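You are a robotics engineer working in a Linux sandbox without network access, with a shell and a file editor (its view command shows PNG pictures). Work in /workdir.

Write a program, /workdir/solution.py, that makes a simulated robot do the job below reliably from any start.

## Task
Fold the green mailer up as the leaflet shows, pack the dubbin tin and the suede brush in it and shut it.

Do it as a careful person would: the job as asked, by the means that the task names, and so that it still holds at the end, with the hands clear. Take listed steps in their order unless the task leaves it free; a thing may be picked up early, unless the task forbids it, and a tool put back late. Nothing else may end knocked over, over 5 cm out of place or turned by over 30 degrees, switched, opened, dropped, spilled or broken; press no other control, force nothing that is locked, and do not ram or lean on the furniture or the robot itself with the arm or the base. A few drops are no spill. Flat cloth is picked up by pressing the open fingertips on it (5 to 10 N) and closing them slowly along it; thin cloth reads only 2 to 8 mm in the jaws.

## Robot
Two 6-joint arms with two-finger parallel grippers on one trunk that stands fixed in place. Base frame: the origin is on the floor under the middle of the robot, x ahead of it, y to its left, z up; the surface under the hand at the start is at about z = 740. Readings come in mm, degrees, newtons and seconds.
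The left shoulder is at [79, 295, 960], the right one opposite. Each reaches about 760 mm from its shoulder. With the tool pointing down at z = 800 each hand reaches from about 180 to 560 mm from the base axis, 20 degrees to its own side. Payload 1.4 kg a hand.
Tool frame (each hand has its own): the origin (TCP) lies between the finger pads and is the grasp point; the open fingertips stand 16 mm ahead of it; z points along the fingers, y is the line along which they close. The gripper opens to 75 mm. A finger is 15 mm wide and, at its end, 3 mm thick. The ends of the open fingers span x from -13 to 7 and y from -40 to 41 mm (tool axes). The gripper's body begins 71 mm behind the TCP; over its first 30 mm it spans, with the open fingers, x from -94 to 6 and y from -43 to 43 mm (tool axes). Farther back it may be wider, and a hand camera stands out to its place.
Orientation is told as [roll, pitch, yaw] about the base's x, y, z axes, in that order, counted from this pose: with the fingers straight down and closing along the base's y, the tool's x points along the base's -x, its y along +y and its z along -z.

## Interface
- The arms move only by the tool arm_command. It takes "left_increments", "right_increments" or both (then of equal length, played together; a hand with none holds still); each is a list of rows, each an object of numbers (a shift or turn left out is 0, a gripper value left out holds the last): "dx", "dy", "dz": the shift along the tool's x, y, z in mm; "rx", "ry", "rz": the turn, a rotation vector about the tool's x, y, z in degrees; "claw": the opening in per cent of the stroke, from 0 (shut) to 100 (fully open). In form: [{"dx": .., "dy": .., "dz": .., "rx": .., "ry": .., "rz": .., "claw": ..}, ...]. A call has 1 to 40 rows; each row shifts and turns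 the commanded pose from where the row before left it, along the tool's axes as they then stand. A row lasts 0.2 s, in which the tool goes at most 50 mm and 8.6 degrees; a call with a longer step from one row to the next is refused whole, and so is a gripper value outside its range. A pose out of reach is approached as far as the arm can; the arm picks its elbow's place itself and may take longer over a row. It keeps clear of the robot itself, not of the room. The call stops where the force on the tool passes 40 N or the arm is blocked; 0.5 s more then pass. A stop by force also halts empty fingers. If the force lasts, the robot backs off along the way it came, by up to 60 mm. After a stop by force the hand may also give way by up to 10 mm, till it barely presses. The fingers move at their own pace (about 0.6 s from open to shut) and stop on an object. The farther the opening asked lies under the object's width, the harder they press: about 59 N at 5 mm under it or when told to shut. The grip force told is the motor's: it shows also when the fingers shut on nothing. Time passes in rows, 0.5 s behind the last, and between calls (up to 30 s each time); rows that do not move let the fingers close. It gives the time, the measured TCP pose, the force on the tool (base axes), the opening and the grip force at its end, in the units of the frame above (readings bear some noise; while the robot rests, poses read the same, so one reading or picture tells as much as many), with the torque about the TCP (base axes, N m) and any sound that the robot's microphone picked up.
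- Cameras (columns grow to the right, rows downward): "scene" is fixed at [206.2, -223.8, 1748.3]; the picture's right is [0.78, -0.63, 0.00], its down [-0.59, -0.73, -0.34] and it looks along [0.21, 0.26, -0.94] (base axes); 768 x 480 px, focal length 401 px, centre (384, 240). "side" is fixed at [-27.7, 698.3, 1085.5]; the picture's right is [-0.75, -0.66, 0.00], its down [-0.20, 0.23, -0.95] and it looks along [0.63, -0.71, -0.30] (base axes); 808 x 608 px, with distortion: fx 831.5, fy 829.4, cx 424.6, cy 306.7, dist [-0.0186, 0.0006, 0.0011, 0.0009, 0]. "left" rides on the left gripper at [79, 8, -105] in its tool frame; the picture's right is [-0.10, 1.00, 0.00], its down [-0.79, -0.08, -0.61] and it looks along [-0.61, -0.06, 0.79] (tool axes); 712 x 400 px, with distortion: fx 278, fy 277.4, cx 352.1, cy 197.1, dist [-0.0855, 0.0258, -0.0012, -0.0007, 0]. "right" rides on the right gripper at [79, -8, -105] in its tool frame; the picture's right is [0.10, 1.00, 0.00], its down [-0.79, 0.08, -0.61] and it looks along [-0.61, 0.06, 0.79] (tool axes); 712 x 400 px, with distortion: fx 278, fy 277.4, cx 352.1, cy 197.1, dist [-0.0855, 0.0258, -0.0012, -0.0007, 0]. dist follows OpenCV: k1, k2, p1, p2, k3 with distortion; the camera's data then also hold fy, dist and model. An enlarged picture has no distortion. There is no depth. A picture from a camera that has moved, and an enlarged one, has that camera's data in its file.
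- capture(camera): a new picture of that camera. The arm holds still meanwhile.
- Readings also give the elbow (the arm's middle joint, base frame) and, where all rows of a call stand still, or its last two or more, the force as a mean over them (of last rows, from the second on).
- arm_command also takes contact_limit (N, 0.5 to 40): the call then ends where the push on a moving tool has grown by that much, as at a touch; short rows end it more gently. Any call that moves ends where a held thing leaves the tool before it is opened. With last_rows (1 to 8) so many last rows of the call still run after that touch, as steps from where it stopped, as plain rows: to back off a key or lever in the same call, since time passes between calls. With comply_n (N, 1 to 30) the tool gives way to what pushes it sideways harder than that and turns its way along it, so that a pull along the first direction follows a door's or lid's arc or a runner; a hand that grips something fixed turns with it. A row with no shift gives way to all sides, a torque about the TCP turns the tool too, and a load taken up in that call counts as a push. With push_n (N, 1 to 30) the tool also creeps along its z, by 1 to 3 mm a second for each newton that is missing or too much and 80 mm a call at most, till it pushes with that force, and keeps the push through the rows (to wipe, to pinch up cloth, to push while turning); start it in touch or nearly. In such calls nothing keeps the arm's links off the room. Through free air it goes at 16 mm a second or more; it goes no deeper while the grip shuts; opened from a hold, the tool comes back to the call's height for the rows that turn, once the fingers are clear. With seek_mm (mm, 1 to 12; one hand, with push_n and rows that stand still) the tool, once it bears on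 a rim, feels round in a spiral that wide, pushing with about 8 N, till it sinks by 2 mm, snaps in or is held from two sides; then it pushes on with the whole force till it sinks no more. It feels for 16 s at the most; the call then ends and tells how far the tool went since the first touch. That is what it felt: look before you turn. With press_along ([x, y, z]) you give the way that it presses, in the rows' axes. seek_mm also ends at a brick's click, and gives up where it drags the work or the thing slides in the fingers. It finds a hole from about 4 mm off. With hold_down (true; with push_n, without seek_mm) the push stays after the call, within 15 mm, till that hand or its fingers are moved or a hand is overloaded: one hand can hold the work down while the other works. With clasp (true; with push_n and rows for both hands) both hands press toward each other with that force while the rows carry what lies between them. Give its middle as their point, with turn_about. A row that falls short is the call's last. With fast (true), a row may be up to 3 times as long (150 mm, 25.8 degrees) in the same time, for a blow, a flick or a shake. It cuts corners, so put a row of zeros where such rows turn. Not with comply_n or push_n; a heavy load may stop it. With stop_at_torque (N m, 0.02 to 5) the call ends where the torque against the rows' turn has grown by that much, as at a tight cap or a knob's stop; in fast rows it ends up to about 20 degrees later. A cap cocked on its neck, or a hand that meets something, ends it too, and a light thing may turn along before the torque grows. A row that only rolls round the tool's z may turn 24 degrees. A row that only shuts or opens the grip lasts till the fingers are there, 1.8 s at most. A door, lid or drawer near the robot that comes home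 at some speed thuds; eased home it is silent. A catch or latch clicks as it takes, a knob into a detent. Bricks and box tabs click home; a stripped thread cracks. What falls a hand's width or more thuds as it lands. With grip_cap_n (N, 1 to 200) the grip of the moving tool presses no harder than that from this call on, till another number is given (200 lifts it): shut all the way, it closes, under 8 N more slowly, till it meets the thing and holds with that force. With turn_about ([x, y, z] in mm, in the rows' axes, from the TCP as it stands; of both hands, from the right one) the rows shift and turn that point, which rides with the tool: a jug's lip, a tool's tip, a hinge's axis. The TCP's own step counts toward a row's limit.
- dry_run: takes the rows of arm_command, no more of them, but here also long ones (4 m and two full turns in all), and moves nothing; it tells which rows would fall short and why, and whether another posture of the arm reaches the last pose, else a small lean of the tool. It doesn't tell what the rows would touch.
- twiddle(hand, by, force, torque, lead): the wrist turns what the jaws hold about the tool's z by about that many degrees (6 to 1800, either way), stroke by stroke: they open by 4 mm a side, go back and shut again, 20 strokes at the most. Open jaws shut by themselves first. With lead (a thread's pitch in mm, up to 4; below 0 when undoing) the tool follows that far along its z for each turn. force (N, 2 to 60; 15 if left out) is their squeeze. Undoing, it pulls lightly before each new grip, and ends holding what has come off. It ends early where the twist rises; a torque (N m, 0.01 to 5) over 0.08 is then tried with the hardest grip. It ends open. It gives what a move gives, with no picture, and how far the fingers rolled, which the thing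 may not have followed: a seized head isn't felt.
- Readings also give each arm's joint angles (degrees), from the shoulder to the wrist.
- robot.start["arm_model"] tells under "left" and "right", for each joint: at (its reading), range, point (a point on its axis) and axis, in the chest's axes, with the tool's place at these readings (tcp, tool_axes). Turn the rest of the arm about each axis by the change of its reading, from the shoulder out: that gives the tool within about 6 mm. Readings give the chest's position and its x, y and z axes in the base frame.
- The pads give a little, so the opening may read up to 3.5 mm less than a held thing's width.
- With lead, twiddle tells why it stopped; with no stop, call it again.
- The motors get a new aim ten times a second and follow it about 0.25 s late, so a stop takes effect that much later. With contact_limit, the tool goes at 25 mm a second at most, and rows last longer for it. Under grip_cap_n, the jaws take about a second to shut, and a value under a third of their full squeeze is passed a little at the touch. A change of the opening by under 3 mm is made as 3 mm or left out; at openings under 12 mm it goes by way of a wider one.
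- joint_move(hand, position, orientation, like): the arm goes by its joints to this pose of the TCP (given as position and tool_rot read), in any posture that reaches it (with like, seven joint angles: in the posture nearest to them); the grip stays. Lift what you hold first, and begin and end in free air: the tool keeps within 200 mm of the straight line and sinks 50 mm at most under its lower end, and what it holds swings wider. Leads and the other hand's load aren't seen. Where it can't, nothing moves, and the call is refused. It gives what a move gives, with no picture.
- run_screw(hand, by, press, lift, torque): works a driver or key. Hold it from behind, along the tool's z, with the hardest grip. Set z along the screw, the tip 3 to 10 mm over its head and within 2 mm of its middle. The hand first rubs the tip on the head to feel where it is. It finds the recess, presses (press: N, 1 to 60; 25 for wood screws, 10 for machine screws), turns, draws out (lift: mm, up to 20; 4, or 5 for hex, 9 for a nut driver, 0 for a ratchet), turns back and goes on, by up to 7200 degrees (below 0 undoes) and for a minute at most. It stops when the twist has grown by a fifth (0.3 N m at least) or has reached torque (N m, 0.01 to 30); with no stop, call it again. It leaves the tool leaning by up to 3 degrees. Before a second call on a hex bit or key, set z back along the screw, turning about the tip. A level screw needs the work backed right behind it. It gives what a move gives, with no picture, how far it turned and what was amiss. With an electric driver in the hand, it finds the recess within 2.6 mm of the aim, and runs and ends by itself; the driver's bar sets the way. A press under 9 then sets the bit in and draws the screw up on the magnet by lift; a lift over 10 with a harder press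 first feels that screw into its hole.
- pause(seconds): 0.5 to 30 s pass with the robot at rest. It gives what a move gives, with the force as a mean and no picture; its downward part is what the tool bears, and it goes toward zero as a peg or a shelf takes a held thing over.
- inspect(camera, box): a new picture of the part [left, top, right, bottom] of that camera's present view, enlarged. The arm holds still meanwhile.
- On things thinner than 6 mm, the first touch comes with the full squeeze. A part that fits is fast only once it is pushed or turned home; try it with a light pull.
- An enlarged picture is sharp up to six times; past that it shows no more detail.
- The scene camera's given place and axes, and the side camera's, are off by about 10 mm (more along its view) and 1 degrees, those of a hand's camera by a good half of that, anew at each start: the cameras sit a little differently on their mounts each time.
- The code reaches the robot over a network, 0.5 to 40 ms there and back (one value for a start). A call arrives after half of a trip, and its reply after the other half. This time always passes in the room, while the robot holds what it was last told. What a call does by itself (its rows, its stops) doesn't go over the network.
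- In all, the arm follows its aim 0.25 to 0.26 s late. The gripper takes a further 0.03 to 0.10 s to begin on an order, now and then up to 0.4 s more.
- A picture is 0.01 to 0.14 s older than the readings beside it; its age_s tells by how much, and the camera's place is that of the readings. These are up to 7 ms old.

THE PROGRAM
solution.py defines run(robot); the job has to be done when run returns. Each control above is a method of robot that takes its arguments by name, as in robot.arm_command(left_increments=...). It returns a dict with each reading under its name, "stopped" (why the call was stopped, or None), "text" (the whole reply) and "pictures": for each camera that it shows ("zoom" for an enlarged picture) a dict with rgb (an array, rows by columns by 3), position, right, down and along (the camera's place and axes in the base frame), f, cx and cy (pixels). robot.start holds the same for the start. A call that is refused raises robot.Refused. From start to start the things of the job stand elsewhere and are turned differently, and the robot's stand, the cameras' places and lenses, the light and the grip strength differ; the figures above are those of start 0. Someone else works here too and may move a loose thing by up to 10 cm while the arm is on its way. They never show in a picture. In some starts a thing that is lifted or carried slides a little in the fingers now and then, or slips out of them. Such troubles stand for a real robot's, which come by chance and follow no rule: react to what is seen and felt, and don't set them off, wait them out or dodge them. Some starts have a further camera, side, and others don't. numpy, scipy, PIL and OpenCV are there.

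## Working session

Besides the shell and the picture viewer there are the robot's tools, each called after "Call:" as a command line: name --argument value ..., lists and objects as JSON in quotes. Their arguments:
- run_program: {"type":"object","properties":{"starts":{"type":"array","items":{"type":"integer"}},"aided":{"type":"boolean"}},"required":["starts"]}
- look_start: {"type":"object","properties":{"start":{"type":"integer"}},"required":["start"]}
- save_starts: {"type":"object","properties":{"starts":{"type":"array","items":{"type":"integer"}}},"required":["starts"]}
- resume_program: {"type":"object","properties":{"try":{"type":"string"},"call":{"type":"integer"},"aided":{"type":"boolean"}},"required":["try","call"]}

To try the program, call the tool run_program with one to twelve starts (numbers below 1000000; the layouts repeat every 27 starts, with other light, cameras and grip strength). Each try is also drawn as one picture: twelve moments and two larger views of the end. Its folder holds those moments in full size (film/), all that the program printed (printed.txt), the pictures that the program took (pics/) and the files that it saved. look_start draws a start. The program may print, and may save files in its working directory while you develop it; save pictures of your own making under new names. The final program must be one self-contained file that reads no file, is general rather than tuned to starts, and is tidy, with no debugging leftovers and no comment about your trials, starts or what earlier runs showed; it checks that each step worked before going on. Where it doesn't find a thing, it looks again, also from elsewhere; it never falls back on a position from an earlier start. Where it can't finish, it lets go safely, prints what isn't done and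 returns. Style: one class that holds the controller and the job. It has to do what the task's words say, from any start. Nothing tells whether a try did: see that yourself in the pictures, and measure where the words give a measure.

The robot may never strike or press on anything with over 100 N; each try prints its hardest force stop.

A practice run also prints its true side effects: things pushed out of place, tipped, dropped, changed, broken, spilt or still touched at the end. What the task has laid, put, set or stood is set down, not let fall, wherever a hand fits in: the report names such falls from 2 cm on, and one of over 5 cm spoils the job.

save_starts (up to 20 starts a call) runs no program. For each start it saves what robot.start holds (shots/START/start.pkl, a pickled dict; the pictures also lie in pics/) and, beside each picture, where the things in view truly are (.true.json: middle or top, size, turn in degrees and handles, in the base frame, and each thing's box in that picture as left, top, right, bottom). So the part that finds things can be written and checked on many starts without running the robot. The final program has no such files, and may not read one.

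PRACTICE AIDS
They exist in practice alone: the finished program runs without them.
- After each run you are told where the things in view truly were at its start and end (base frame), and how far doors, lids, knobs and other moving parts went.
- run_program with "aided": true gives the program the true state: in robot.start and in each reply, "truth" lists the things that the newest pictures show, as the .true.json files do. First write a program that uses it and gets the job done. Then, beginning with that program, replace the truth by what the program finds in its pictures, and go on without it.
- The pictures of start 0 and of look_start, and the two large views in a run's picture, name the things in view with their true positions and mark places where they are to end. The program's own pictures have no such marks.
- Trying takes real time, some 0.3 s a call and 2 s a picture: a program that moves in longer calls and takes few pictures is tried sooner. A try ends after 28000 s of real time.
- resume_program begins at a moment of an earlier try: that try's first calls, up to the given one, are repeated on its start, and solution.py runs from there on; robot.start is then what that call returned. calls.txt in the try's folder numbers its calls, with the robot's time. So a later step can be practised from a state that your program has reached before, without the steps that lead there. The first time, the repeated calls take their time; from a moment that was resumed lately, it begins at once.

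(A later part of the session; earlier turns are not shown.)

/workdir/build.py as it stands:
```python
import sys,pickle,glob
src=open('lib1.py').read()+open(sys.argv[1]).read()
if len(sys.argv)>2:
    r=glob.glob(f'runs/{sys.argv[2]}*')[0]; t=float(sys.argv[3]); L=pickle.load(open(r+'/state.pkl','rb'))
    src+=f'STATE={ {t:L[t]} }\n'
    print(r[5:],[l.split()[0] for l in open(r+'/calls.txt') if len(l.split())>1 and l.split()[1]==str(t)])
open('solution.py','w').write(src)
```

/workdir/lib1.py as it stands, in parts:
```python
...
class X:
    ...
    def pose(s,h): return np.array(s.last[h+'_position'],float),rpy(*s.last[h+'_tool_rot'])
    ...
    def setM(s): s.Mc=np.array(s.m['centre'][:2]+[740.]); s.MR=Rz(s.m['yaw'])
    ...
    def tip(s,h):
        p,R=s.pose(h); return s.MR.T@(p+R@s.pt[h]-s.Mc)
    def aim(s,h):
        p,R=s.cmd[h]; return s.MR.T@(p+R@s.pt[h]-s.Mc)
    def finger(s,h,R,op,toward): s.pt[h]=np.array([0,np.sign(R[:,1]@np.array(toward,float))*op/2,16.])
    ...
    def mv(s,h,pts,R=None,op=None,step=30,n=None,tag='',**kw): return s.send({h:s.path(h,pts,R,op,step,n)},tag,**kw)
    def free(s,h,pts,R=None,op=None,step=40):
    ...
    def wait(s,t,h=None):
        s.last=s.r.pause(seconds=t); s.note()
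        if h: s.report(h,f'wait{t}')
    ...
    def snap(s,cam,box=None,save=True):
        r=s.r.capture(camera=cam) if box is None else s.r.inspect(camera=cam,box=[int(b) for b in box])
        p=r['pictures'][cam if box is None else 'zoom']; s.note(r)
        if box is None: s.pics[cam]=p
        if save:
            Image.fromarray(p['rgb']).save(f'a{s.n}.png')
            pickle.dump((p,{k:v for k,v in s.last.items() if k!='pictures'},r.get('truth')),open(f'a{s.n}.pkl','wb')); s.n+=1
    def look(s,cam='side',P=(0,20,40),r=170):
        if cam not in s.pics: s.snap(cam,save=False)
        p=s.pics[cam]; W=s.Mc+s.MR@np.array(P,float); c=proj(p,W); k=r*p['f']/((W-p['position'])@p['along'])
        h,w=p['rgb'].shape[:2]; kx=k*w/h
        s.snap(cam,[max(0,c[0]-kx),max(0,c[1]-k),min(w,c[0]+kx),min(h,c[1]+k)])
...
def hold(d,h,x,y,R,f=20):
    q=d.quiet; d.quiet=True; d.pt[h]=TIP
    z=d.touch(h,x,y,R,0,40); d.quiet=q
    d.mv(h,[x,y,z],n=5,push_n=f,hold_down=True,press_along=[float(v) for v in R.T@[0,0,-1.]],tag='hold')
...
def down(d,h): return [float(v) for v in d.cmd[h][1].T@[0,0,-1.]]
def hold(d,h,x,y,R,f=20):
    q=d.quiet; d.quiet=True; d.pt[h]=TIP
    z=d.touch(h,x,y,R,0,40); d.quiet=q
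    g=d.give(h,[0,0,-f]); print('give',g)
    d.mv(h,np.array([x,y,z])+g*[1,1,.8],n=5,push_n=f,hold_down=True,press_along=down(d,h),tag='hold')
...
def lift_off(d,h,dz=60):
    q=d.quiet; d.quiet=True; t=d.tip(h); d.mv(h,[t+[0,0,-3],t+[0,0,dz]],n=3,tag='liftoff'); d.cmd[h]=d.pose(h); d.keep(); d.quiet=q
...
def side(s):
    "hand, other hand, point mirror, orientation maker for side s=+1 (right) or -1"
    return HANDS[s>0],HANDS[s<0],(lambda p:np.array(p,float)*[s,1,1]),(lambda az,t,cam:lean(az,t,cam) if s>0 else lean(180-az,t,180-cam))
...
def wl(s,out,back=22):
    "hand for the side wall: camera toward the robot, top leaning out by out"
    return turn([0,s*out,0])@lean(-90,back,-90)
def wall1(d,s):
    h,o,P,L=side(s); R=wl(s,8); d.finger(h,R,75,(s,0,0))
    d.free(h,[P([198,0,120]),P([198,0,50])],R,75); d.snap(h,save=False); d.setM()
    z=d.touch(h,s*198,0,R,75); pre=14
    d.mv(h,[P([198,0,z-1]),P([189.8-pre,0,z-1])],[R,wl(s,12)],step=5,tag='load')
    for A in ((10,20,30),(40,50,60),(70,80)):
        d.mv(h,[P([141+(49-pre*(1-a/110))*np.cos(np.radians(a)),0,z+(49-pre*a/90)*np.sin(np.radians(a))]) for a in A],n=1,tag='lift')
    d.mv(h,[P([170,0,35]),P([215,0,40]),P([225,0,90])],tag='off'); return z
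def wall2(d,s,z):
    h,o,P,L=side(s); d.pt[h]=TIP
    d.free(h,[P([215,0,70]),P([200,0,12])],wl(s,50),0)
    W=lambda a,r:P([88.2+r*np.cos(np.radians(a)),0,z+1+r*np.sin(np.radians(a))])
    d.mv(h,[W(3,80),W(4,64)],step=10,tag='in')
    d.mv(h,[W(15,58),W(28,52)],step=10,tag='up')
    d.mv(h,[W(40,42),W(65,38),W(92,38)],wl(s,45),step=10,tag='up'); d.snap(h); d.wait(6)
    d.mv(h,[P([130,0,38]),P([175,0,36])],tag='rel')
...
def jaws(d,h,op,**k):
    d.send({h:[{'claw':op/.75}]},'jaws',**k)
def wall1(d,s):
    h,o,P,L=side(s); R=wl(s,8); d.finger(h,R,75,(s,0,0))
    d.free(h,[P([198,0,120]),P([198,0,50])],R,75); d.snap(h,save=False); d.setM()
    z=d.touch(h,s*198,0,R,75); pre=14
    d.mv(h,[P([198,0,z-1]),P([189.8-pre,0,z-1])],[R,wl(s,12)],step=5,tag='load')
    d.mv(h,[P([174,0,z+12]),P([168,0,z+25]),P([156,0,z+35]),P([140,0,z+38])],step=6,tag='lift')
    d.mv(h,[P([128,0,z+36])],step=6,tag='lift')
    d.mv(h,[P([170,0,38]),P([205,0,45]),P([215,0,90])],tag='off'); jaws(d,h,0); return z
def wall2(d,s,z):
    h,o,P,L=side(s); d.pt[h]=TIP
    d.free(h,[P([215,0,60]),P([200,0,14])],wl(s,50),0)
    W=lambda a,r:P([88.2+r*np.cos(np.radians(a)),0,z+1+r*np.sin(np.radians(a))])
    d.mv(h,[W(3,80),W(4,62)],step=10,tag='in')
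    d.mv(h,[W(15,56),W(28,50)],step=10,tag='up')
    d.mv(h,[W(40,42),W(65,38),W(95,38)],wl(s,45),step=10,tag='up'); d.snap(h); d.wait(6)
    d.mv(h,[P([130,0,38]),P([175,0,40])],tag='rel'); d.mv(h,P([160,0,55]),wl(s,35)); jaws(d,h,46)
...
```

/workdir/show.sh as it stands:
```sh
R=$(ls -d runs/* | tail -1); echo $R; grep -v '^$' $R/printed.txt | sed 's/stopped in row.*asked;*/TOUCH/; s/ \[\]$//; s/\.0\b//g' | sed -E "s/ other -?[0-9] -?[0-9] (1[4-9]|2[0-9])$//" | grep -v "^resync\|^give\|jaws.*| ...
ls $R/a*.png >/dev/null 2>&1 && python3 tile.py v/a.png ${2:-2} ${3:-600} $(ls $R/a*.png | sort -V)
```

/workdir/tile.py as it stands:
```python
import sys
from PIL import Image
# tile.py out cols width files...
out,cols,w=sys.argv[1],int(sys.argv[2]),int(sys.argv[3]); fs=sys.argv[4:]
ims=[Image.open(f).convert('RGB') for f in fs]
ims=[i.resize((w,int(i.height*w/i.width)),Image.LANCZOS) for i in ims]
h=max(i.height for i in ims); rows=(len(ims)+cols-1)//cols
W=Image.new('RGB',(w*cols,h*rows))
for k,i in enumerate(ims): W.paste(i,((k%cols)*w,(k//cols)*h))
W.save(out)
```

```bash
cd /workdir && cat > e5.py <<'E'
def go(d):
    s=-1; h,o,P,L=side(s); d.snap(h,save=False); d.setM(); d.pt[h]=TIP
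    d.mv(h,P([85,0,16]),op=18,n=4,tag='down')
    d.mv(h,P([85,0,8]),op=18,n=4,tag='down'); d.snap(h)
    d.mv(h,P([85,0,8]),op=0,n=6,grip_cap_n=25,tag='pinch25')
    d.mv(h,P([85,0,8]),op=0,n=6,grip_cap_n=40,tag='pinch40')
    d.mv(h,P([85,0,8]),op=0,n=6,grip_cap_n=59,tag='pinch59'); d.snap(h); d.wait(2,h)
    jaws(d,h,26); d.mv(h,d.aim(h)+[0,0,70],tag='up'); d.snap(h)
E
python3 build.py e5.py 047 361.5; sed -i 's/print(.\\n.\*3000)/print("\\n"*3000)/' lib1.py; grep -n "3000" lib1.py
```

```text
047_start1 ['209', '210']
124:    finally: pickle.dump(d.log,open('state.pkl','wb')); print('END',d.state(True)); print("\n"*3000)
```

Call:
resume_program --try "047_start1" --call 209 --aided true

```text
start 1: the program ran to its end; ended at 376 s after 12 calls; force stops 0; side effects: care box is still touched; picture: runs/048_start1/film.png
truly, at the start (base frame, mm): green mailer middle [440.0, 87.0, 741.0], turned -177.0 degrees; dubbin tin middle [496.0, 318.0, 750.0], turned -97.0 degrees; green mailer inside top [440.0, 83.0, 743.0], turned -177.0 degrees; suede brush middle [582.0, -161.0, 752.0], turned -90.0 degrees; boot stud middle [458.0, -550.0, 870.0], turned -90.0 degrees; scrap tray middle [410.0, -415.0, 752.0], turned -90.0 degrees; worn stud middle [502.0, -550.0, 866.0], turned -90.0 degrees; green mailer tuck flap middle [453.0, -140.0, 741.0], turned to -0.0 degrees (shut 90.0, open 0.0); green mailer right lid wing middle [355.0, -74.0, 741.0], turned to 0.0 degrees (shut 90.0, open 0.0); green mailer right front ear middle [328.0, 157.0, 741.0], turned to -0.0 degrees (shut 90.0, open 0.0); green mailer lid middle [449.0, -67.0, 741.0], turned to -0.0 degrees (shut 90.0, open 0.0)
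truly, at the end (base frame, mm): green mailer middle [434.0, -7.0, 741.0], turned -92.0 degrees; dubbin tin middle [496.0, 318.0, 750.0], turned -97.0 degrees; green mailer inside top [438.0, -8.0, 743.0], turned -92.0 degrees; suede brush middle [582.0, -161.0, 752.0], turned -90.0 degrees; green mailer left wall top middle [437.0, 78.0, 792.0], turned to 69.7 degrees (shut 90.0, open 0.0); green mailer right front ear middle [400.0, -91.0, 766.0], turned to 90.5 degrees (shut 90.0, open 0.0); green mailer right back ear middle [465.0, -94.0, 767.0], turned to 87.5 degrees (shut 90.0, open 0.0); green mailer left inner wall middle [437.0, 74.0, 769.0], turned to 108.6 degrees (shut 90.0, open 0.0); green mailer right outer wall middle [430.0, -120.0, 742.0], turned to 0.5 degrees (shut 90.0, open 0.0); green mailer left outer wall middle [437.0, 81.0, 766.0], turned to 89.7 degrees (shut 90.0, open 0.0); green mailer left front ear middle [405.0, 79.0, 766.0], turned to 89.5 degrees (shut 90.0, open 0.0); green mailer left back ear middle [471.0, 76.0, 767.0], turned to 89.5 degrees (shut 90.0, open 0.0); green mailer left lid wing middle [505.0, 85.0, 843.0], turned to -0.8 degrees (shut 90.0, open 0.0); green mailer front wall middle [379.0, -6.0, 766.0], turned to 86.7 degrees (shut 90.0, open 0.0); green mailer back wall middle [491.0, -9.0, 766.0], turned to 82.8 degrees (shut 90.0, open 0.0); green mailer right wall top middle [429.0, -148.0, 742.0], turned to -0.0 degrees (shut 90.0, open 0.0)
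truly, parts that move: green mailer tuck flap turns from 90 (shut) to 0 (open) degrees: -0 at the start, -6.3 to -0 on the way, -6.3 at the end; green mailer right lid wing turns from 90 (shut) to 0 (open) degrees: 0 at the start, 0 to 0 on the way, -0 at the end; green mailer right front ear turns from 90 (shut) to 0 (open) degrees: -0 at the start, -27.9 to 154.2 on the way, 90.5 at the end; green mailer lid turns from 90 (shut) to 0 (open) degrees: -0 at the start, -32.2 to 28.5 on the way, -1.1 at the end; green mailer back wall turns from 90 (shut) to 0 (open) degrees: 37.5 at the start, 36.7 to 140.7 on the way, 82.8 at the end; green mailer front wall turns from 90 (shut) to 0 (open) degrees: 10 at the start, 10 to 146.4 on the way, 86.7 at the end; green mailer left outer wall turns from 90 (shut) to 0 (open) degrees: 0.6 at the start, 0 to 90.6 on the way, 89.7 at the end; green mailer left back ear turns from 90 (shut) to 0 (open) degrees: 0 at the start, -12.9 to 144.5 on the way, 89.5 at the end
```

```bash
cd /workdir && sh show.sh
```

```text
runs/048_start1
restored
[363.5] down l at -82 1 25.7 e(-3 -1 -10) F(-0 -2 4) op17 | F=87 B=83 lfe=90 rfe=90 lbe=92 rbe=88 LO=90 LT=83 LI=80 lw=-1 M=(434,-8,741,-92,0) stopped i
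[365.3] down l at -83 4 12.5 e(-2 -4 -4) F(-0 -1 9) op16 | lfe=89 lbe=89 LO=89 LT=76 LI=93 
[367.6] pinch25 l at -85 4 11.4 e(0 -4 -3) F(-1 -4 10) op9 | lfe=90 lbe=90 LO=90 LT=71 LI=109 M=(434,-7,741,-92,0) 
[369.4] pinch40 l at -85 4 11.7 e(-0 -4 -4) F(-1 -3 8) op8 |  
[371.1] pinch59 l at -85 4 11.7 e(-0 -4 -4) F(-0 -2 9) op8 |  
[373.8] wait2 l at -85 4 11.7 e(-0 -4 -4) F(-1 -4 9) op8 |  
[374.7] jaws l at -86 1 7.9 e(1 -1 0) F(-1 0 1) op26 | LT=70 
[376] up l at -86 3 75.3 e(1 -3 3) F(-0 0 -1) op26 |  
END F=87 B=83 lfe=90 rfe=90 lbe=90 rbe=88 LO=90 LT=70 LI=109 lw=-1 M=(434,-7,741,-92,0)
```

View /workdir/v/a.png

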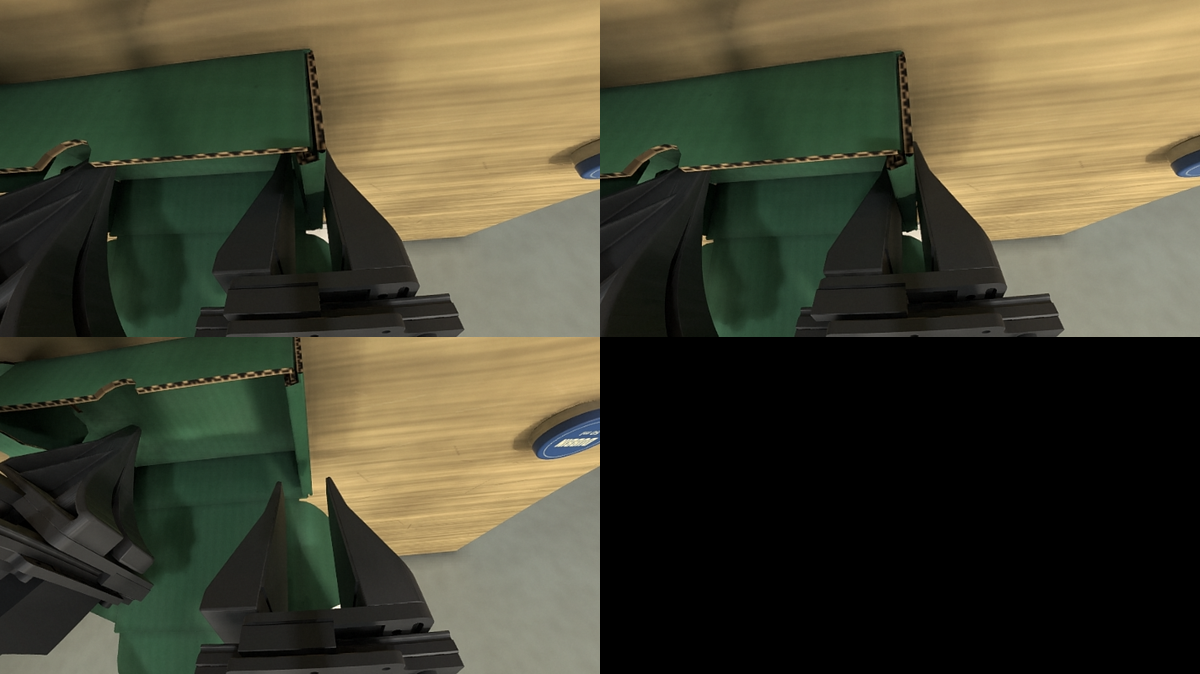

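```bash
cd /workdir && tail -14 runs/048_start1/calls.txt | cut -c1-300; python3 -c "
import pickle
p,l,t=pickle.load(open('runs/048_start1/a2.pkl','rb'))
for x in t:
    if 'left' in x['name'] and 'wall' in x['name'] or x['name'] in('green mailer','green mailer inside'): print(x)
print(l['text'][:900]); print([k for k in l])
p,l,t=pickle.load(open('runs/048_start1/a1.pkl','rb')); print(l['text'][-400:])
"; ls runs/048_start1 runs/048_start1/film
```

```text
208 360.1 s capture
209 361.5 s arm_command
210 361.5 s capture
211 363.5 s arm_command
212 365.3 s arm_command
213 365.4 s capture
214 367.6 s arm_command
215 369.4 s arm_command
216 371.1 s arm_command
217 371.1 s capture
218 373.8 s pause
219 374.7 s arm_command
220 376.0 s arm_command
221 376.1 s capture
{'name': 'green mailer', 'centre': [434.0, -7.0, 741.0], 'size': [176.0, 107.0, 3.0], 'yaw': -92.0, 'tilt': 0, 'foot_top_z': [740.0, 743.0]}
{'name': 'green mailer inside', 'top': [438.0, -8.0, 743.0], 'size': [132.0, 80.0], 'yaw': -92.0}
{'name': 'green mailer left wall top', 'centre': [437.0, 78.0, 792.0], 'moves': 'turns', 'axis': [1.0, -0.03, 0.0], 'pivot': [437.0, 81.0, 791.0], 'now': 69.7, 'shut_open': [90.0, 0.0]}
{'name': 'green mailer left inner wall', 'centre': [437.0, 74.0, 769.0], 'handles': [[437.0, 73.0, 753.0]], 'moves': 'turns', 'axis': [1.0, -0.03, 0.0], 'pivot': [437.0, 75.0, 793.0], 'now': 108.6, 'shut_open': [90.0, 0.0]}
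{'name': 'green mailer left outer wall', 'centre': [437.0, 81.0, 766.0], 'moves': 'turns', 'axis': [1.0, -0.03, 0.0], 'pivot': [437.0, 81.0, 741.0], 'now': 89.7, 'shut_open': [90.0, 0.0]}
t: 376.0
left_position: [433.9, 78.0, 830.0]
left_tool_rot: [-2.3, -23.2, 0.9]
left_contact_force: [0.5, 0.1, -0.8]
left_wrist_torque: [0.01, -0.05, 0.09]
left_opening: 25.6
left_grip_force: 0.0
left_joint angles: [31.8, 31.9, 0.0, 99.0, 28.1, 100.3, 30.3]
left_elbow: [195.9, 216.1, 1184.2]
right_position: [426.7, -60.5, 757.9]
right_tool_rot: [-10.1, -31.0, 92.9]
right_contact_force: [-1.4, -1.6, 19.9]
right_still pressing with: 20
right_wrist_torque: [-0.02, 0.0, 0.01]
right_opening: 0.0
right_grip_force: 4.6
right_joint angles: [29.4, 38.0, 0.0, 111.3, 6.3, 67.9, -55.8]
right_elbow: [219.0, -209.8, 1168.1]
left joints allow a turn about the tool's z of: [150.0, -90.0]
chest position: [-0.3, 0.1, 960.0]
chest axes: [[1.0, 0.0, 0.0003], [0.0, 1.0, 0.0], [-0.0003, 0.0, 1.0]]
['stopped', 'text', 't', 'left_position', 'left_tool_rot', 'left_contact_force', 'left_wrist_torque', 'left_opening', 'left_grip_force', 'left_joint angles', 'left_elbow', 'right_position', 'right_tool_rot', 'right_contact_force', 'right_still pressing with', 'right_wrist_torque', 'right_opening', 'right_grip_force', 'right_joint angles', 'right_elbow', "left joints allow a turn about the tool's z of", 'chest position', 'chest axes', 'truth']
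[-1.49, -1.84, 19.71]
right_still pressing with: 20
right_wrist_torque: [0.04, 0.04, 0.01]
right_opening: 0.0
right_grip_force: 4.6
right_joint angles: [29.4, 38.0, 0.0, 111.2, 6.3, 68.0, -55.8]
right_elbow: [219.0, -209.8, 1168.1]
left joints allow a turn about the tool's z of: [150.0, -90.0]
chest position: [-0.4, 0.1, 960.0]
chest axes: [[1.0, 0.0, 0.0005], [0.0, 1.0, 0.0], [-0.0005, 0.0, 1.0]]
runs/048_start1:
a0.pkl
a0.png
a1.pkl
a1.png
a2.pkl
a2.png
calls.txt
film
film.png
pics
printed.txt
solution.py
state.pkl

runs/048_start1/film:
00_61s.png
01_77s.png
02_93s.png
03_110s.png
04_137s.png
05_155s.png
06_183s.png
07_208s.png
08_248s.png
09_292s.png
10_326s.png
11_376s.png
```

```bash
cd /workdir && grep -l -i "click\|sound\|thud" runs/*/printed.txt; grep -v '^$' runs/048_start1/printed.txt | cut -c100-300
cat > e5.py <<'E'
def go(d):
    s=-1; h,o,P,L=side(s); d.snap(h,save=False); d.setM(); d.pt[h]=TIP; K=set(d.last)
    def ex(): print({k:v for k,v in d.last.items() if k not in K})
    jaws(d,h,0)
    d.free(h,P([85,0,70]),wl(s,0)); d.mv(h,P([85,0,45]),step=3,contact_limit=4,tag='touch'); ex()
    for f in (6,12,20,30):
        d.mv(h,d.aim(h),n=8,push_n=f,press_along=down(d,h),tag=f'push{f}'); ex()
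    d.snap(h); lift_off(d,h,40); d.wait(2,h); d.snap(h); d.look('side',(-85,0,25),70)
E
python3 build.py e5.py 048 376.0
```

```text
O=90 LT=83 LI=80 lw=-1 M=(434,-8,741,-92,0) stopped i other 4 -4 21
 -3 22
4,-7,741,-92,0)  other 2 -1 20






048_start1 ['220']
```

Call:
resume_program --try "048_start1" --call 220 --aided true

```text
start 1: the program ran to its end; ended at 393 s after 14 calls; force stops 1, the hardest at 46 N; side effects: care box is still touched; care box left roll is still touched; picture: runs/049_start1/film.png
truly, at the start (base frame, mm): green mailer middle [440.0, 87.0, 741.0], turned -177.0 degrees; dubbin tin middle [496.0, 318.0, 750.0], turned -97.0 degrees; green mailer inside top [440.0, 83.0, 743.0], turned -177.0 degrees; suede brush middle [582.0, -161.0, 752.0], turned -90.0 degrees; boot stud middle [458.0, -550.0, 870.0], turned -90.0 degrees; scrap tray middle [410.0, -415.0, 752.0], turned -90.0 degrees; worn stud middle [502.0, -550.0, 866.0], turned -90.0 degrees; green mailer tuck flap middle [453.0, -140.0, 741.0], turned to -0.0 degrees (shut 90.0, open 0.0); green mailer right lid wing middle [355.0, -74.0, 741.0], turned to 0.0 degrees (shut 90.0, open 0.0); green mailer right front ear middle [328.0, 157.0, 741.0], turned to -0.0 degrees (shut 90.0, open 0.0); green mailer lid middle [449.0, -67.0, 741.0], turned to -0.0 degrees (shut 90.0, open 0.0)
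truly, at the end (base frame, mm): green mailer middle [434.0, -7.0, 741.0], turned -92.0 degrees; dubbin tin middle [496.0, 318.0, 750.0], turned -97.0 degrees; green mailer inside top [438.0, -8.0, 743.0], turned -92.0 degrees; suede brush middle [582.0, -161.0, 752.0], turned -90.0 degrees; green mailer left wall top middle [437.0, 79.0, 791.0], turned to 82.6 degrees (shut 90.0, open 0.0); green mailer left inner wall middle [437.0, 62.0, 772.0], turned to 62.9 degrees (shut 90.0, open 0.0); green mailer left outer wall middle [438.0, 82.0, 766.0], turned to 87.7 degrees (shut 90.0, open 0.0); green mailer right front ear middle [400.0, -91.0, 766.0], turned to 90.5 degrees (shut 90.0, open 0.0); green mailer right back ear middle [465.0, -95.0, 767.0], turned to 87.4 degrees (shut 90.0, open 0.0); green mailer left front ear middle [406.0, 79.0, 766.0], turned to 89.3 degrees (shut 90.0, open 0.0); green mailer left back ear middle [471.0, 77.0, 767.0], turned to 89.0 degrees (shut 90.0, open 0.0); green mailer right outer wall middle [430.0, -120.0, 742.0], turned to 0.5 degrees (shut 90.0, open 0.0); green mailer front wall middle [379.0, -6.0, 766.0], turned to 86.6 degrees (shut 90.0, open 0.0); green mailer back wall middle [491.0, -9.0, 766.0], turned to 82.7 degrees (shut 90.0, open 0.0); green mailer left lid wing middle [505.0, 85.0, 843.0], turned to -0.8 degrees (shut 90.0, open 0.0); green mailer right wall top middle [429.0, -148.0, 742.0], turned to -0.0 degrees (shut 90.0, open 0.0)
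truly, parts that move: green mailer tuck flap turns from 90 (shut) to 0 (open) degrees: -0 at the start, -0 to -0 on the way, -0 at the end; green mailer right lid wing turns from 90 (shut) to 0 (open) degrees: 0 at the start, 0 to 0 on the way, 0 at the end; green mailer right front ear turns from 90 (shut) to 0 (open) degrees: -0 at the start, -0 to 90.5 on the way, 90.5 at the end; green mailer lid turns from 90 (shut) to 0 (open) degrees: -0 at the start, -0 to -0 on the way, -0 at the end; green mailer left wall top turns from 90 (shut) to 0 (open) degrees: 79.7 at the start, 69.7 to 83.2 on the way, 82.6 at the end; green mailer left inner wall turns from 90 (shut) to 0 (open) degrees: 62.7 at the start, 62.7 to 109.2 on the way, 62.9 at the end; green mailer left outer wall turns from 90 (shut) to 0 (open) degrees: 90.3 at the start, 87.7 to 90.3 on the way, 87.7 at the end; green mailer left front ear turns from 90 (shut) to 0 (open) degrees: 90.6 at the start, 89.3 to 90.6 on the way, 89.3 at the end
```

```bash
cd /workdir && sh show.sh
```

```text
runs/049_start1
restored
[377] jaws l at -84 2 76.4 e(-0 -2 2) F(-0 -1 -1) op0 | F=87 B=83 lfe=90 rfe=90 lbe=90 rbe=88 LO=90 LT=70 LI=108 lw=-1 M=(434,-7,741,-92,0) 
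[380] touch l at -86 -1 54.2 e(1 1 -9) F(-1 -1 2) op0 |  stopped i
{'TOUCH the commanded pose now lies on the row's line, as far along as the tool got"}
[382.1] push6 l at -85 -1 53.5 e(-0 0 1) F(-1 -1 7) op0 |  
{'left_mean force': [-1.34, 1.08, 7.66], 'right_mean force': [-3.01, -2.92, 20.98]}
[384.2] push12 l at -86 -1 52.7 e(0 0 2) F(-1 -2 12) op0 |  
{'left_mean force': [-2.06, 0.91, 13.11], 'right_mean force': [-2.49, -2.77, 21.46]}
[386.4] push20 l at -87 -1 51.6 e(1 0 3) F(-3 -7 19) op0 |  
{'left_mean force': [-4.8, 2.03, 19.43], 'right_mean force': [-1.52, -2.14, 20.53]}
[388.5] push30 l at -88 -2 45.9 e(2 2 8) F(-4 -8 29) op0 |  
{'left_mean force': [-6.47, 2.75, 28.07], 'right_mean force': [-1.48, -2.14, 19.76]}
[389.9] liftoff l at -90 -0 51.8 e(2 -2 34) F(-2 -3 15) op0 | lfe=89 lbe=89 rbe=87 LO=88 LT=80 LI=65 stopped i stops so far: 1, the hardest at 46 N other 3 -2 8
[392.4] wait2 l at -89 -0 51.8 e(-0 -0 0) F(-1 -3 15) op0 | LT=82 LI=63  stops so far: 1, the hardest at 46 N other 2 -1 7
END F=87 B=83 lfe=89 rfe=90 lbe=89 rbe=87 LO=88 LT=83 LI=63 lw=-1 M=(434,-7,741,-92,0)
```

View /workdir/v/a.png

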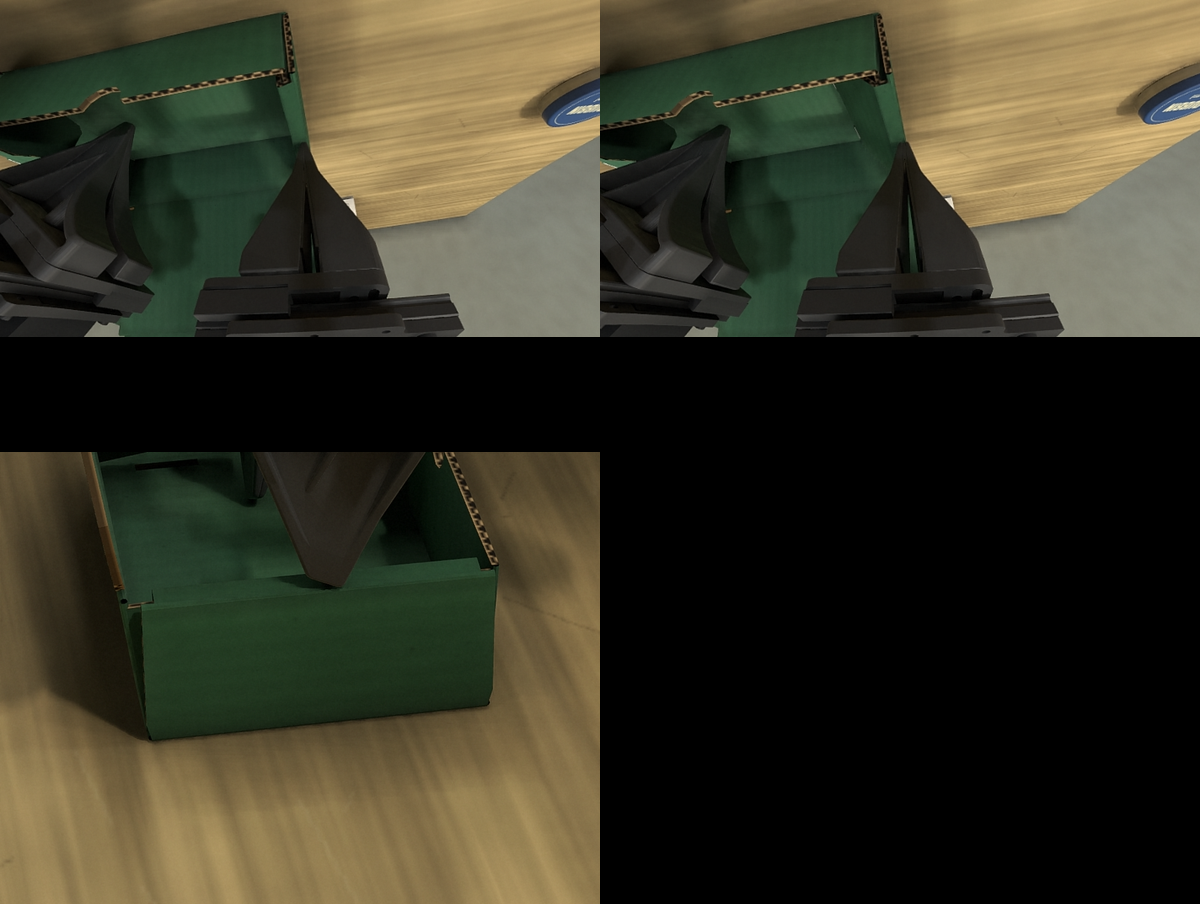

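```bash
cd /workdir
cat > e5.py <<'E'
def go(d):
    s=-1; h,o,P,L=side(s); d.snap(h,save=False); d.setM(); d.pt[h]=TIP; K=set(d.last)
    def ex():
        d.snap(h,save=False); a=[d.T['green mailer left '+k]['now'] for k in ('outer wall','wall top','inner wall')]; c=np.radians(np.cumsum(a)); l=np.array([49.1,6.7,48.5])
        print(a,'tab',88.2+l@np.cos(c),1.5+l@np.sin(c),{k:v for k,v in d.last.items() if k not in K and 'mean' not in k})
    ex(); d.look(o,(-82,0,8),45)
    d.mv(h,d.aim(h),op=0,n=6,grip_cap_n=12,tag='soft'); ex()
    d.mv(h,d.aim(h)+[0,0,-4],n=4,tag='down'); ex()
    d.mv(h,d.aim(h)+[0,0,-3],n=4,tag='down'); ex(); d.look(o,(-82,0,8),45)
    jaws(d,h,26); ex(); d.mv(h,d.aim(h)+[0,0,70],tag='up'); ex(); d.look(o,(-82,0,8),45);  d.look(h,(-82,0,8),45)
E
python3 build.py e5.py 048 367.6
```

```text
048_start1 ['214']
```

Call:
resume_program --try "048_start1" --call 214 --aided true

```text
start 1: the program ran to its end; ended at 375 s after 17 calls; force stops 0; side effects: care box is still touched; picture: runs/050_start1/film.png
truly, at the start (base frame, mm): green mailer middle [440.0, 87.0, 741.0], turned -177.0 degrees; dubbin tin middle [496.0, 318.0, 750.0], turned -97.0 degrees; green mailer inside top [440.0, 83.0, 743.0], turned -177.0 degrees; suede brush middle [582.0, -161.0, 752.0], turned -90.0 degrees; boot stud middle [458.0, -550.0, 870.0], turned -90.0 degrees; scrap tray middle [410.0, -415.0, 752.0], turned -90.0 degrees; worn stud middle [502.0, -550.0, 866.0], turned -90.0 degrees; green mailer tuck flap middle [453.0, -140.0, 741.0], turned to -0.0 degrees (shut 90.0, open 0.0); green mailer right lid wing middle [355.0, -74.0, 741.0], turned to 0.0 degrees (shut 90.0, open 0.0); green mailer right front ear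 middle [328.0, 157.0, 741.0], turned to -0.0 degrees (shut 90.0, open 0.0); green mailer lid middle [449.0, -67.0, 741.0], turned to -0.0 degrees (shut 90.0, open 0.0)
truly, at the end (base frame, mm): green mailer middle [434.0, -7.0, 741.0], turned -92.0 degrees; dubbin tin middle [496.0, 318.0, 750.0], turned -97.0 degrees; green mailer inside top [438.0, -8.0, 743.0], turned -92.0 degrees; suede brush middle [582.0, -161.0, 752.0], turned -90.0 degrees; green mailer left wall top middle [437.0, 78.0, 791.0], turned to 78.0 degrees (shut 90.0, open 0.0); green mailer right front ear middle [400.0, -91.0, 766.0], turned to 90.5 degrees (shut 90.0, open 0.0); green mailer right back ear middle [465.0, -95.0, 767.0], turned to 87.5 degrees (shut 90.0, open 0.0); green mailer left inner wall middle [437.0, 74.0, 768.0], turned to 101.0 degrees (shut 90.0, open 0.0); green mailer left outer wall middle [437.0, 81.0, 766.0], turned to 89.5 degrees (shut 90.0, open 0.0); green mailer left front ear middle [405.0, 79.0, 766.0], turned to 89.4 degrees (shut 90.0, open 0.0); green mailer right outer wall middle [430.0, -120.0, 742.0], turned to 0.5 degrees (shut 90.0, open 0.0); green mailer left back ear middle [471.0, 76.0, 767.0], turned to 89.4 degrees (shut 90.0, open 0.0); green mailer front wall middle [379.0, -6.0, 766.0], turned to 86.7 degrees (shut 90.0, open 0.0); green mailer left lid wing middle [505.0, 85.0, 843.0], turned to -0.8 degrees (shut 90.0, open 0.0); green mailer back wall middle [491.0, -9.0, 766.0], turned to 82.9 degrees (shut 90.0, open 0.0); green mailer right wall top middle [429.0, -148.0, 742.0], turned to -0.0 degrees (shut 90.0, open 0.0)
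truly, parts that move: green mailer tuck flap turns from 90 (shut) to 0 (open) degrees: -0 at the start, -0 to -0 on the way, -0 at the end; green mailer right lid wing turns from 90 (shut) to 0 (open) degrees: 0 at the start, 0 to 0 on the way, -0 at the end; green mailer right front ear turns from 90 (shut) to 0 (open) degrees: -0 at the start, -0 to 90.5 on the way, 90.5 at the end; green mailer lid turns from 90 (shut) to 0 (open) degrees: -0 at the start, -1.1 to -0 on the way, -1.1 at the end; green mailer left wall top turns from 90 (shut) to 0 (open) degrees: 79.7 at the start, 70.9 to 83.2 on the way, 78 at the end; green mailer left inner wall turns from 90 (shut) to 0 (open) degrees: 62.7 at the start, 62.7 to 109.2 on the way, 101 at the end; green mailer left outer wall turns from 90 (shut) to 0 (open) degrees: 90.3 at the start, 88.8 to 90.3 on the way, 89.5 at the end; green mailer left front ear turns from 90 (shut) to 0 (open) degrees: 90.6 at the start, 89.3 to 90.6 on the way, 89.4 at the end
```

```bash
cd /workdir && sh show.sh
```

```text
runs/050_start1
restored
[89.9, 70.9, 109.2] tab 81.95837394217448 4.303331749590932 {}
[369.7] soft l at -84 4 11.4 e(0 -4 -3) F(-1 -4 10) op9 | F=87 B=83 lfe=90 rfe=90 lbe=90 rbe=88 LO=90 LT=71 LI=109 lw=-1 M=(434,-7,741,-92,0) 
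[89.9, 71, 109.1] tab 81.95453791131014 4.292285139602427 {}
[371.1] down l at -84 3 10.8 e(0 -3 -7) F(-1 -3 18) op9 | LT=72 
[89.9, 71.6, 108.6] tab 82.01657555863017 4.2259402840620925 {}
[372.4] down l at -85 3 9.5 e(1 -3 -9) F(-2 -7 24) op9 | LT=75 LI=105 
[89.8, 75.1, 105.2] tab 81.98737278334274 3.845154943608806 {}
[373.6] jaws l at -85 2 3.3 e(1 -2 -2) F(-0 -2 7) op26 | lfe=89 lbe=89 LT=78 LI=102 
[89.5, 77.5, 101.5] tab 80.83061146597723 3.6219222252401857 {}
[374.8] up l at -82 4 66.9 e(-2 -4 4) F(0 0 -1) op26 | LI=101 lid=-1 
[89.5, 77.9, 101.1] tab 80.8202485950487 3.5763098784931224 {}
END F=87 B=83 lfe=89 rfe=90 lbe=89 rbe=88 LO=90 LT=78 LI=101 lw=-1 lid=-1 M=(434,-7,741,-92,0)
```

View /workdir/v/a.png

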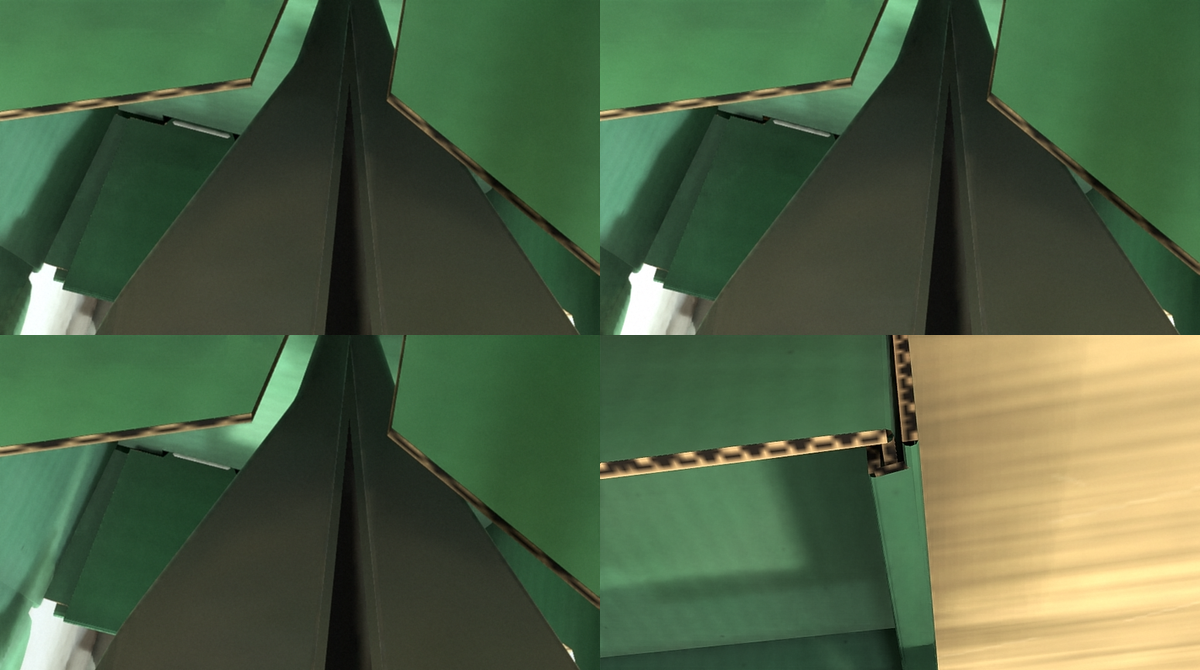

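```bash
cd /workdir
cat > e5.py <<'E'
def go(d):
    s=-1; h,o,P,L=side(s); d.snap(h,save=False); d.setM(); d.pt[h]=TIP; K=set(d.last)
    def ex():
        a=[d.T['green mailer left '+k]['now'] for k in ('outer wall','wall top','inner wall')]; c=np.radians(np.cumsum(a)); l=np.array([49.1,6.7,48.5])
        print(a,'tab',88.2+l@np.cos(c),1.5+l@np.sin(c),{k:v for k,v in d.last.items() if k not in K and 'mean' not in k},d.last[h+'_grip_force'])
    d.mv(h,P([85,0,30]),wl(s,0),tag='at')
    d.mv(h,d.aim(h),op=0,n=6,grip_cap_n=18,tag='soft'); ex()
    for i in range(6):
        d.mv(h,d.aim(h)+[0,0,-4],n=2,tag='down'); ex()
    d.look(o,(-82,0,8),45)
    jaws(d,h,26); ex(); d.mv(h,d.aim(h)+[0,0,70],tag='up'); ex(); d.look(o,(-82,0,8),45)
E
python3 build.py e5.py 050 374.8
```

```text
050_start1 ['228', '229', '230']
```

Call:
resume_program --try "050_start1" --call 228 --aided true

```text
start 1: the program ran to its end; ended at 388 s after 14 calls; force stops 0; side effects: care box is still touched; picture: runs/051_start1/film.png
truly, at the start (base frame, mm): green mailer middle [440.0, 87.0, 741.0], turned -177.0 degrees; dubbin tin middle [496.0, 318.0, 750.0], turned -97.0 degrees; green mailer inside top [440.0, 83.0, 743.0], turned -177.0 degrees; suede brush middle [582.0, -161.0, 752.0], turned -90.0 degrees; boot stud middle [458.0, -550.0, 870.0], turned -90.0 degrees; scrap tray middle [410.0, -415.0, 752.0], turned -90.0 degrees; worn stud middle [502.0, -550.0, 866.0], turned -90.0 degrees; green mailer tuck flap middle [453.0, -140.0, 741.0], turned to -0.0 degrees (shut 90.0, open 0.0); green mailer right lid wing middle [355.0, -74.0, 741.0], turned to 0.0 degrees (shut 90.0, open 0.0); green mailer right front ear middle [328.0, 157.0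, 741.0], turned to -0.0 degrees (shut 90.0, open 0.0); green mailer lid middle [449.0, -67.0, 741.0], turned to -0.0 degrees (shut 90.0, open 0.0)
truly, at the end (base frame, mm): green mailer middle [434.0, -7.0, 741.0], turned -92.0 degrees; dubbin tin middle [496.0, 318.0, 750.0], turned -97.0 degrees; green mailer inside top [438.0, -8.0, 743.0], turned -92.0 degrees; suede brush middle [582.0, -161.0, 752.0], turned -90.0 degrees; green mailer left wall top middle [437.0, 78.0, 791.0], turned to 80.4 degrees (shut 90.0, open 0.0); green mailer right front ear middle [400.0, -91.0, 766.0], turned to 90.5 degrees (shut 90.0, open 0.0); green mailer right back ear middle [463.0, -94.0, 766.0], turned to 87.5 degrees (shut 90.0, open 0.0); green mailer left inner wall middle [437.0, 74.0, 768.0], turned to 98.6 degrees (shut 90.0, open 0.0); green mailer right outer wall middle [430.0, -120.0, 742.0], turned to 0.5 degrees (shut 90.0, open 0.0); green mailer left outer wall middle [438.0, 81.0, 766.0], turned to 89.5 degrees (shut 90.0, open 0.0); green mailer left front ear middle [406.0, 79.0, 766.0], turned to 89.4 degrees (shut 90.0, open 0.0); green mailer left lid wing middle [498.0, 85.0, 844.0], turned to -0.8 degrees (shut 90.0, open 0.0); green mailer left back ear middle [469.0, 77.0, 766.0], turned to 89.4 degrees (shut 90.0, open 0.0); green mailer front wall middle [380.0, -5.0, 766.0], turned to 87.8 degrees (shut 90.0, open 0.0); green mailer back wall middle [489.0, -9.0, 766.0], turned to 87.4 degrees (shut 90.0, open 0.0); green mailer right wall top middle [429.0, -148.0, 742.0], turned to -0.0 degrees (shut 90.0, open 0.0)
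truly, parts that move: green mailer tuck flap turns from 90 (shut) to 0 (open) degrees: -0 at the start, -0 to -0 on the way, -0 at the end; green mailer right lid wing turns from 90 (shut) to 0 (open) degrees: 0 at the start, 0 to 0 on the way, -0 at the end; green mailer right front ear turns from 90 (shut) to 0 (open) degrees: -0 at the start, -0 to 90.5 on the way, 90.5 at the end; green mailer lid turns from 90 (shut) to 0 (open) degrees: -0 at the start, -1.1 to -0 on the way, -1.1 at the end; green mailer left inner wall turns from 90 (shut) to 0 (open) degrees: 109.2 at the start, 98.6 to 109.2 on the way, 98.6 at the end; green mailer left outer wall turns from 90 (shut) to 0 (open) degrees: 89.9 at the start, 89.5 to 90.5 on the way, 89.5 at the end; green mailer left wall top turns from 90 (shut) to 0 (open) degrees: 70.9 at the start, 70.9 to 80.4 on the way, 80.4 at the end; green mailer left front ear turns from 90 (shut) to 0 (open) degrees: 89.5 at the start, 89.4 to 90 on the way, 89.4 at the end
```

```bash
cd /workdir && sh show.sh
```

```text
runs/051_start1
restored
[375.7] at l at -86 -3 28.7 e(1 3 1) F(-0 -0 0) op26 | F=87 B=83 lid=-1 lfe=89 rfe=90 lbe=89 rbe=88 LO=90 LT=78 LI=101 lw=-1 M=(434,-7,741,-92,0) 
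[378.5] soft l at -83 0 28 e(-2 -0 2) F(-2 -2 1) op9 | lfe=90 lbe=90 LT=79 LI=102 
[90.4, 78.6, 101.8] tab 81.95748373671927 3.3819513222064774 {} 15.1
[379.4] down l at -84 -0 27.2 e(-1 0 -1) F(-2 -5 6) op9 |  
[90.4, 78.6, 101.8] tab 81.95748373671927 3.3819513222064774 {} 14.5
[380.3] down l at -84 -0 26.7 e(-1 0 -5) F(-1 -4 11) op9 |  
[90.4, 78.7, 101.7] tab 81.95526249075245 3.3704705212158945 {} 15.1
[381.2] down l at -84 -1 25.9 e(-1 1 -8) F(-2 -3 18) op10 | LI=101 
[90.5, 79.4, 101] tab 81.9371606908244 3.279070811906588 {} 15.2
[382.1] down l at -85 -0 24.7 e(0 0 -11) F(-2 -6 25) op10 | B=86  heard: click, click
[90.5, 79.4, 101] tab 81.9371606908244 3.279070811906588 {'heard': 'click, click'} 15.9
[383.1] down l at -86 -1 21.5 e(1 1 -12) F(-2 -9 28) op10 |  
[90.5, 79.4, 101] tab 81.9371606908244 3.279070811906588 {} 15.8
[384] down l at -85 2 16.5 e(0 -2 -10) F(-2 -5 21) op10 | LT=80 LI=100 
[90.5, 80.3, 100.1] tab 81.91951902066411 3.1753177046255727 {} 16.8
[386.4] jaws l at -84 3 18.4 e(-1 -3 -12) F(-1 0 -0) op26 | F=88 B=87 lfe=89 lbe=89 LI=99 
[89.5, 80.4, 98.6] tab 80.76271959420957 3.2897072259525997 {} 0.1
[387.6] up l at -83 3 72.9 e(-2 -3 3) F(0 0 -2) op26 |  
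[89.5, 80.4, 98.6] tab 80.76271959420957 3.2897072259525997 {} 0
END F=88 B=87 lid=-1 lfe=89 rfe=90 lbe=89 rbe=88 LO=90 LT=80 LI=99 lw=-1 M=(434,-7,741,-92,0)
```

```bash
cd /workdir
cat >> lib1.py <<'E'
def pin(d,s,x=42):
    h,o,P,L=side(s); jaws(d,h,0); d.pt[h]=TIP
    d.free(h,[P([110,-10,150]),P([x+25,0,110]),P([x+8,0,60])],L(-10,26,0)); hold(d,h,*P([x,0,0])[:2],L(-10,26,0),20)
def unpin(d,s):
    h,o,P,L=side(s); q=d.quiet; d.quiet=True; t=d.tip(h); d.mv(h,d.aim(h)+[0,0,100]+P([10,0,0]),n=5,tag='liftoff'); d.cmd[h]=d.pose(h); d.quiet=q; d.free(h,P([190,-20,130]),L(-10,28,-45))
def wall3(d,s,z):
    h,o,P,L=side(s)
    def go(x,z,t,op,tag,**k):
        R=wl(s,t); d.finger(h,R,op,(s,0,0)); d.mv(h,P([x,0,z]),R,op,step=8,tag=tag,**k)
    jaws(d,h,48); d.quiet=True; go(195,90,38,48,'pre'); go(195,60,38,48,'pre'); go(185,38,38,48,'pre'); d.quiet=False; go(118,38,38,48,'a'); go(87,38,38,48,'b')
    go(94,31,22,44,'c'); go(96,26,9,38,'d'); d.snap(h); go(96,16,2,28,'e'); go(95,9,0,22,'f'); d.snap(h)
    d.pt[h]=TIP; d.mv(h,P([85,0,10]),op=0,n=6,grip_cap_n=30,tag='pinch')
    jaws(d,h,22); d.mv(h,P([85,0,30]),n=3,tag='up'); d.mv(h,d.aim(h),op=0,n=6,grip_cap_n=18,tag='soft')
    for i in range(6):
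        d.mv(h,d.aim(h)+[0,0,-4],n=1,tag='down')
        if 'heard' in d.last: break
    jaws(d,h,26); d.mv(h,P([85,0,90]),tag='up'); d.snap(h)
E
cat > e5.py <<'E'
def go(d):
    d.snap('left',save=False); d.setM(); d.free('left',[-190,-20,130],wl(-1,20))
    unpin(d,1); pin(d,-1,35)
    z=wall1(d,1); d.mv('right',[175,0,90]); wall2(d,1,z); wall3(d,1,z); unpin(d,-1); d.look('side',(0,0,60),130)
E
python3 build.py e5.py 051 387.6
```

```text
051_start1 ['241', '242']
```

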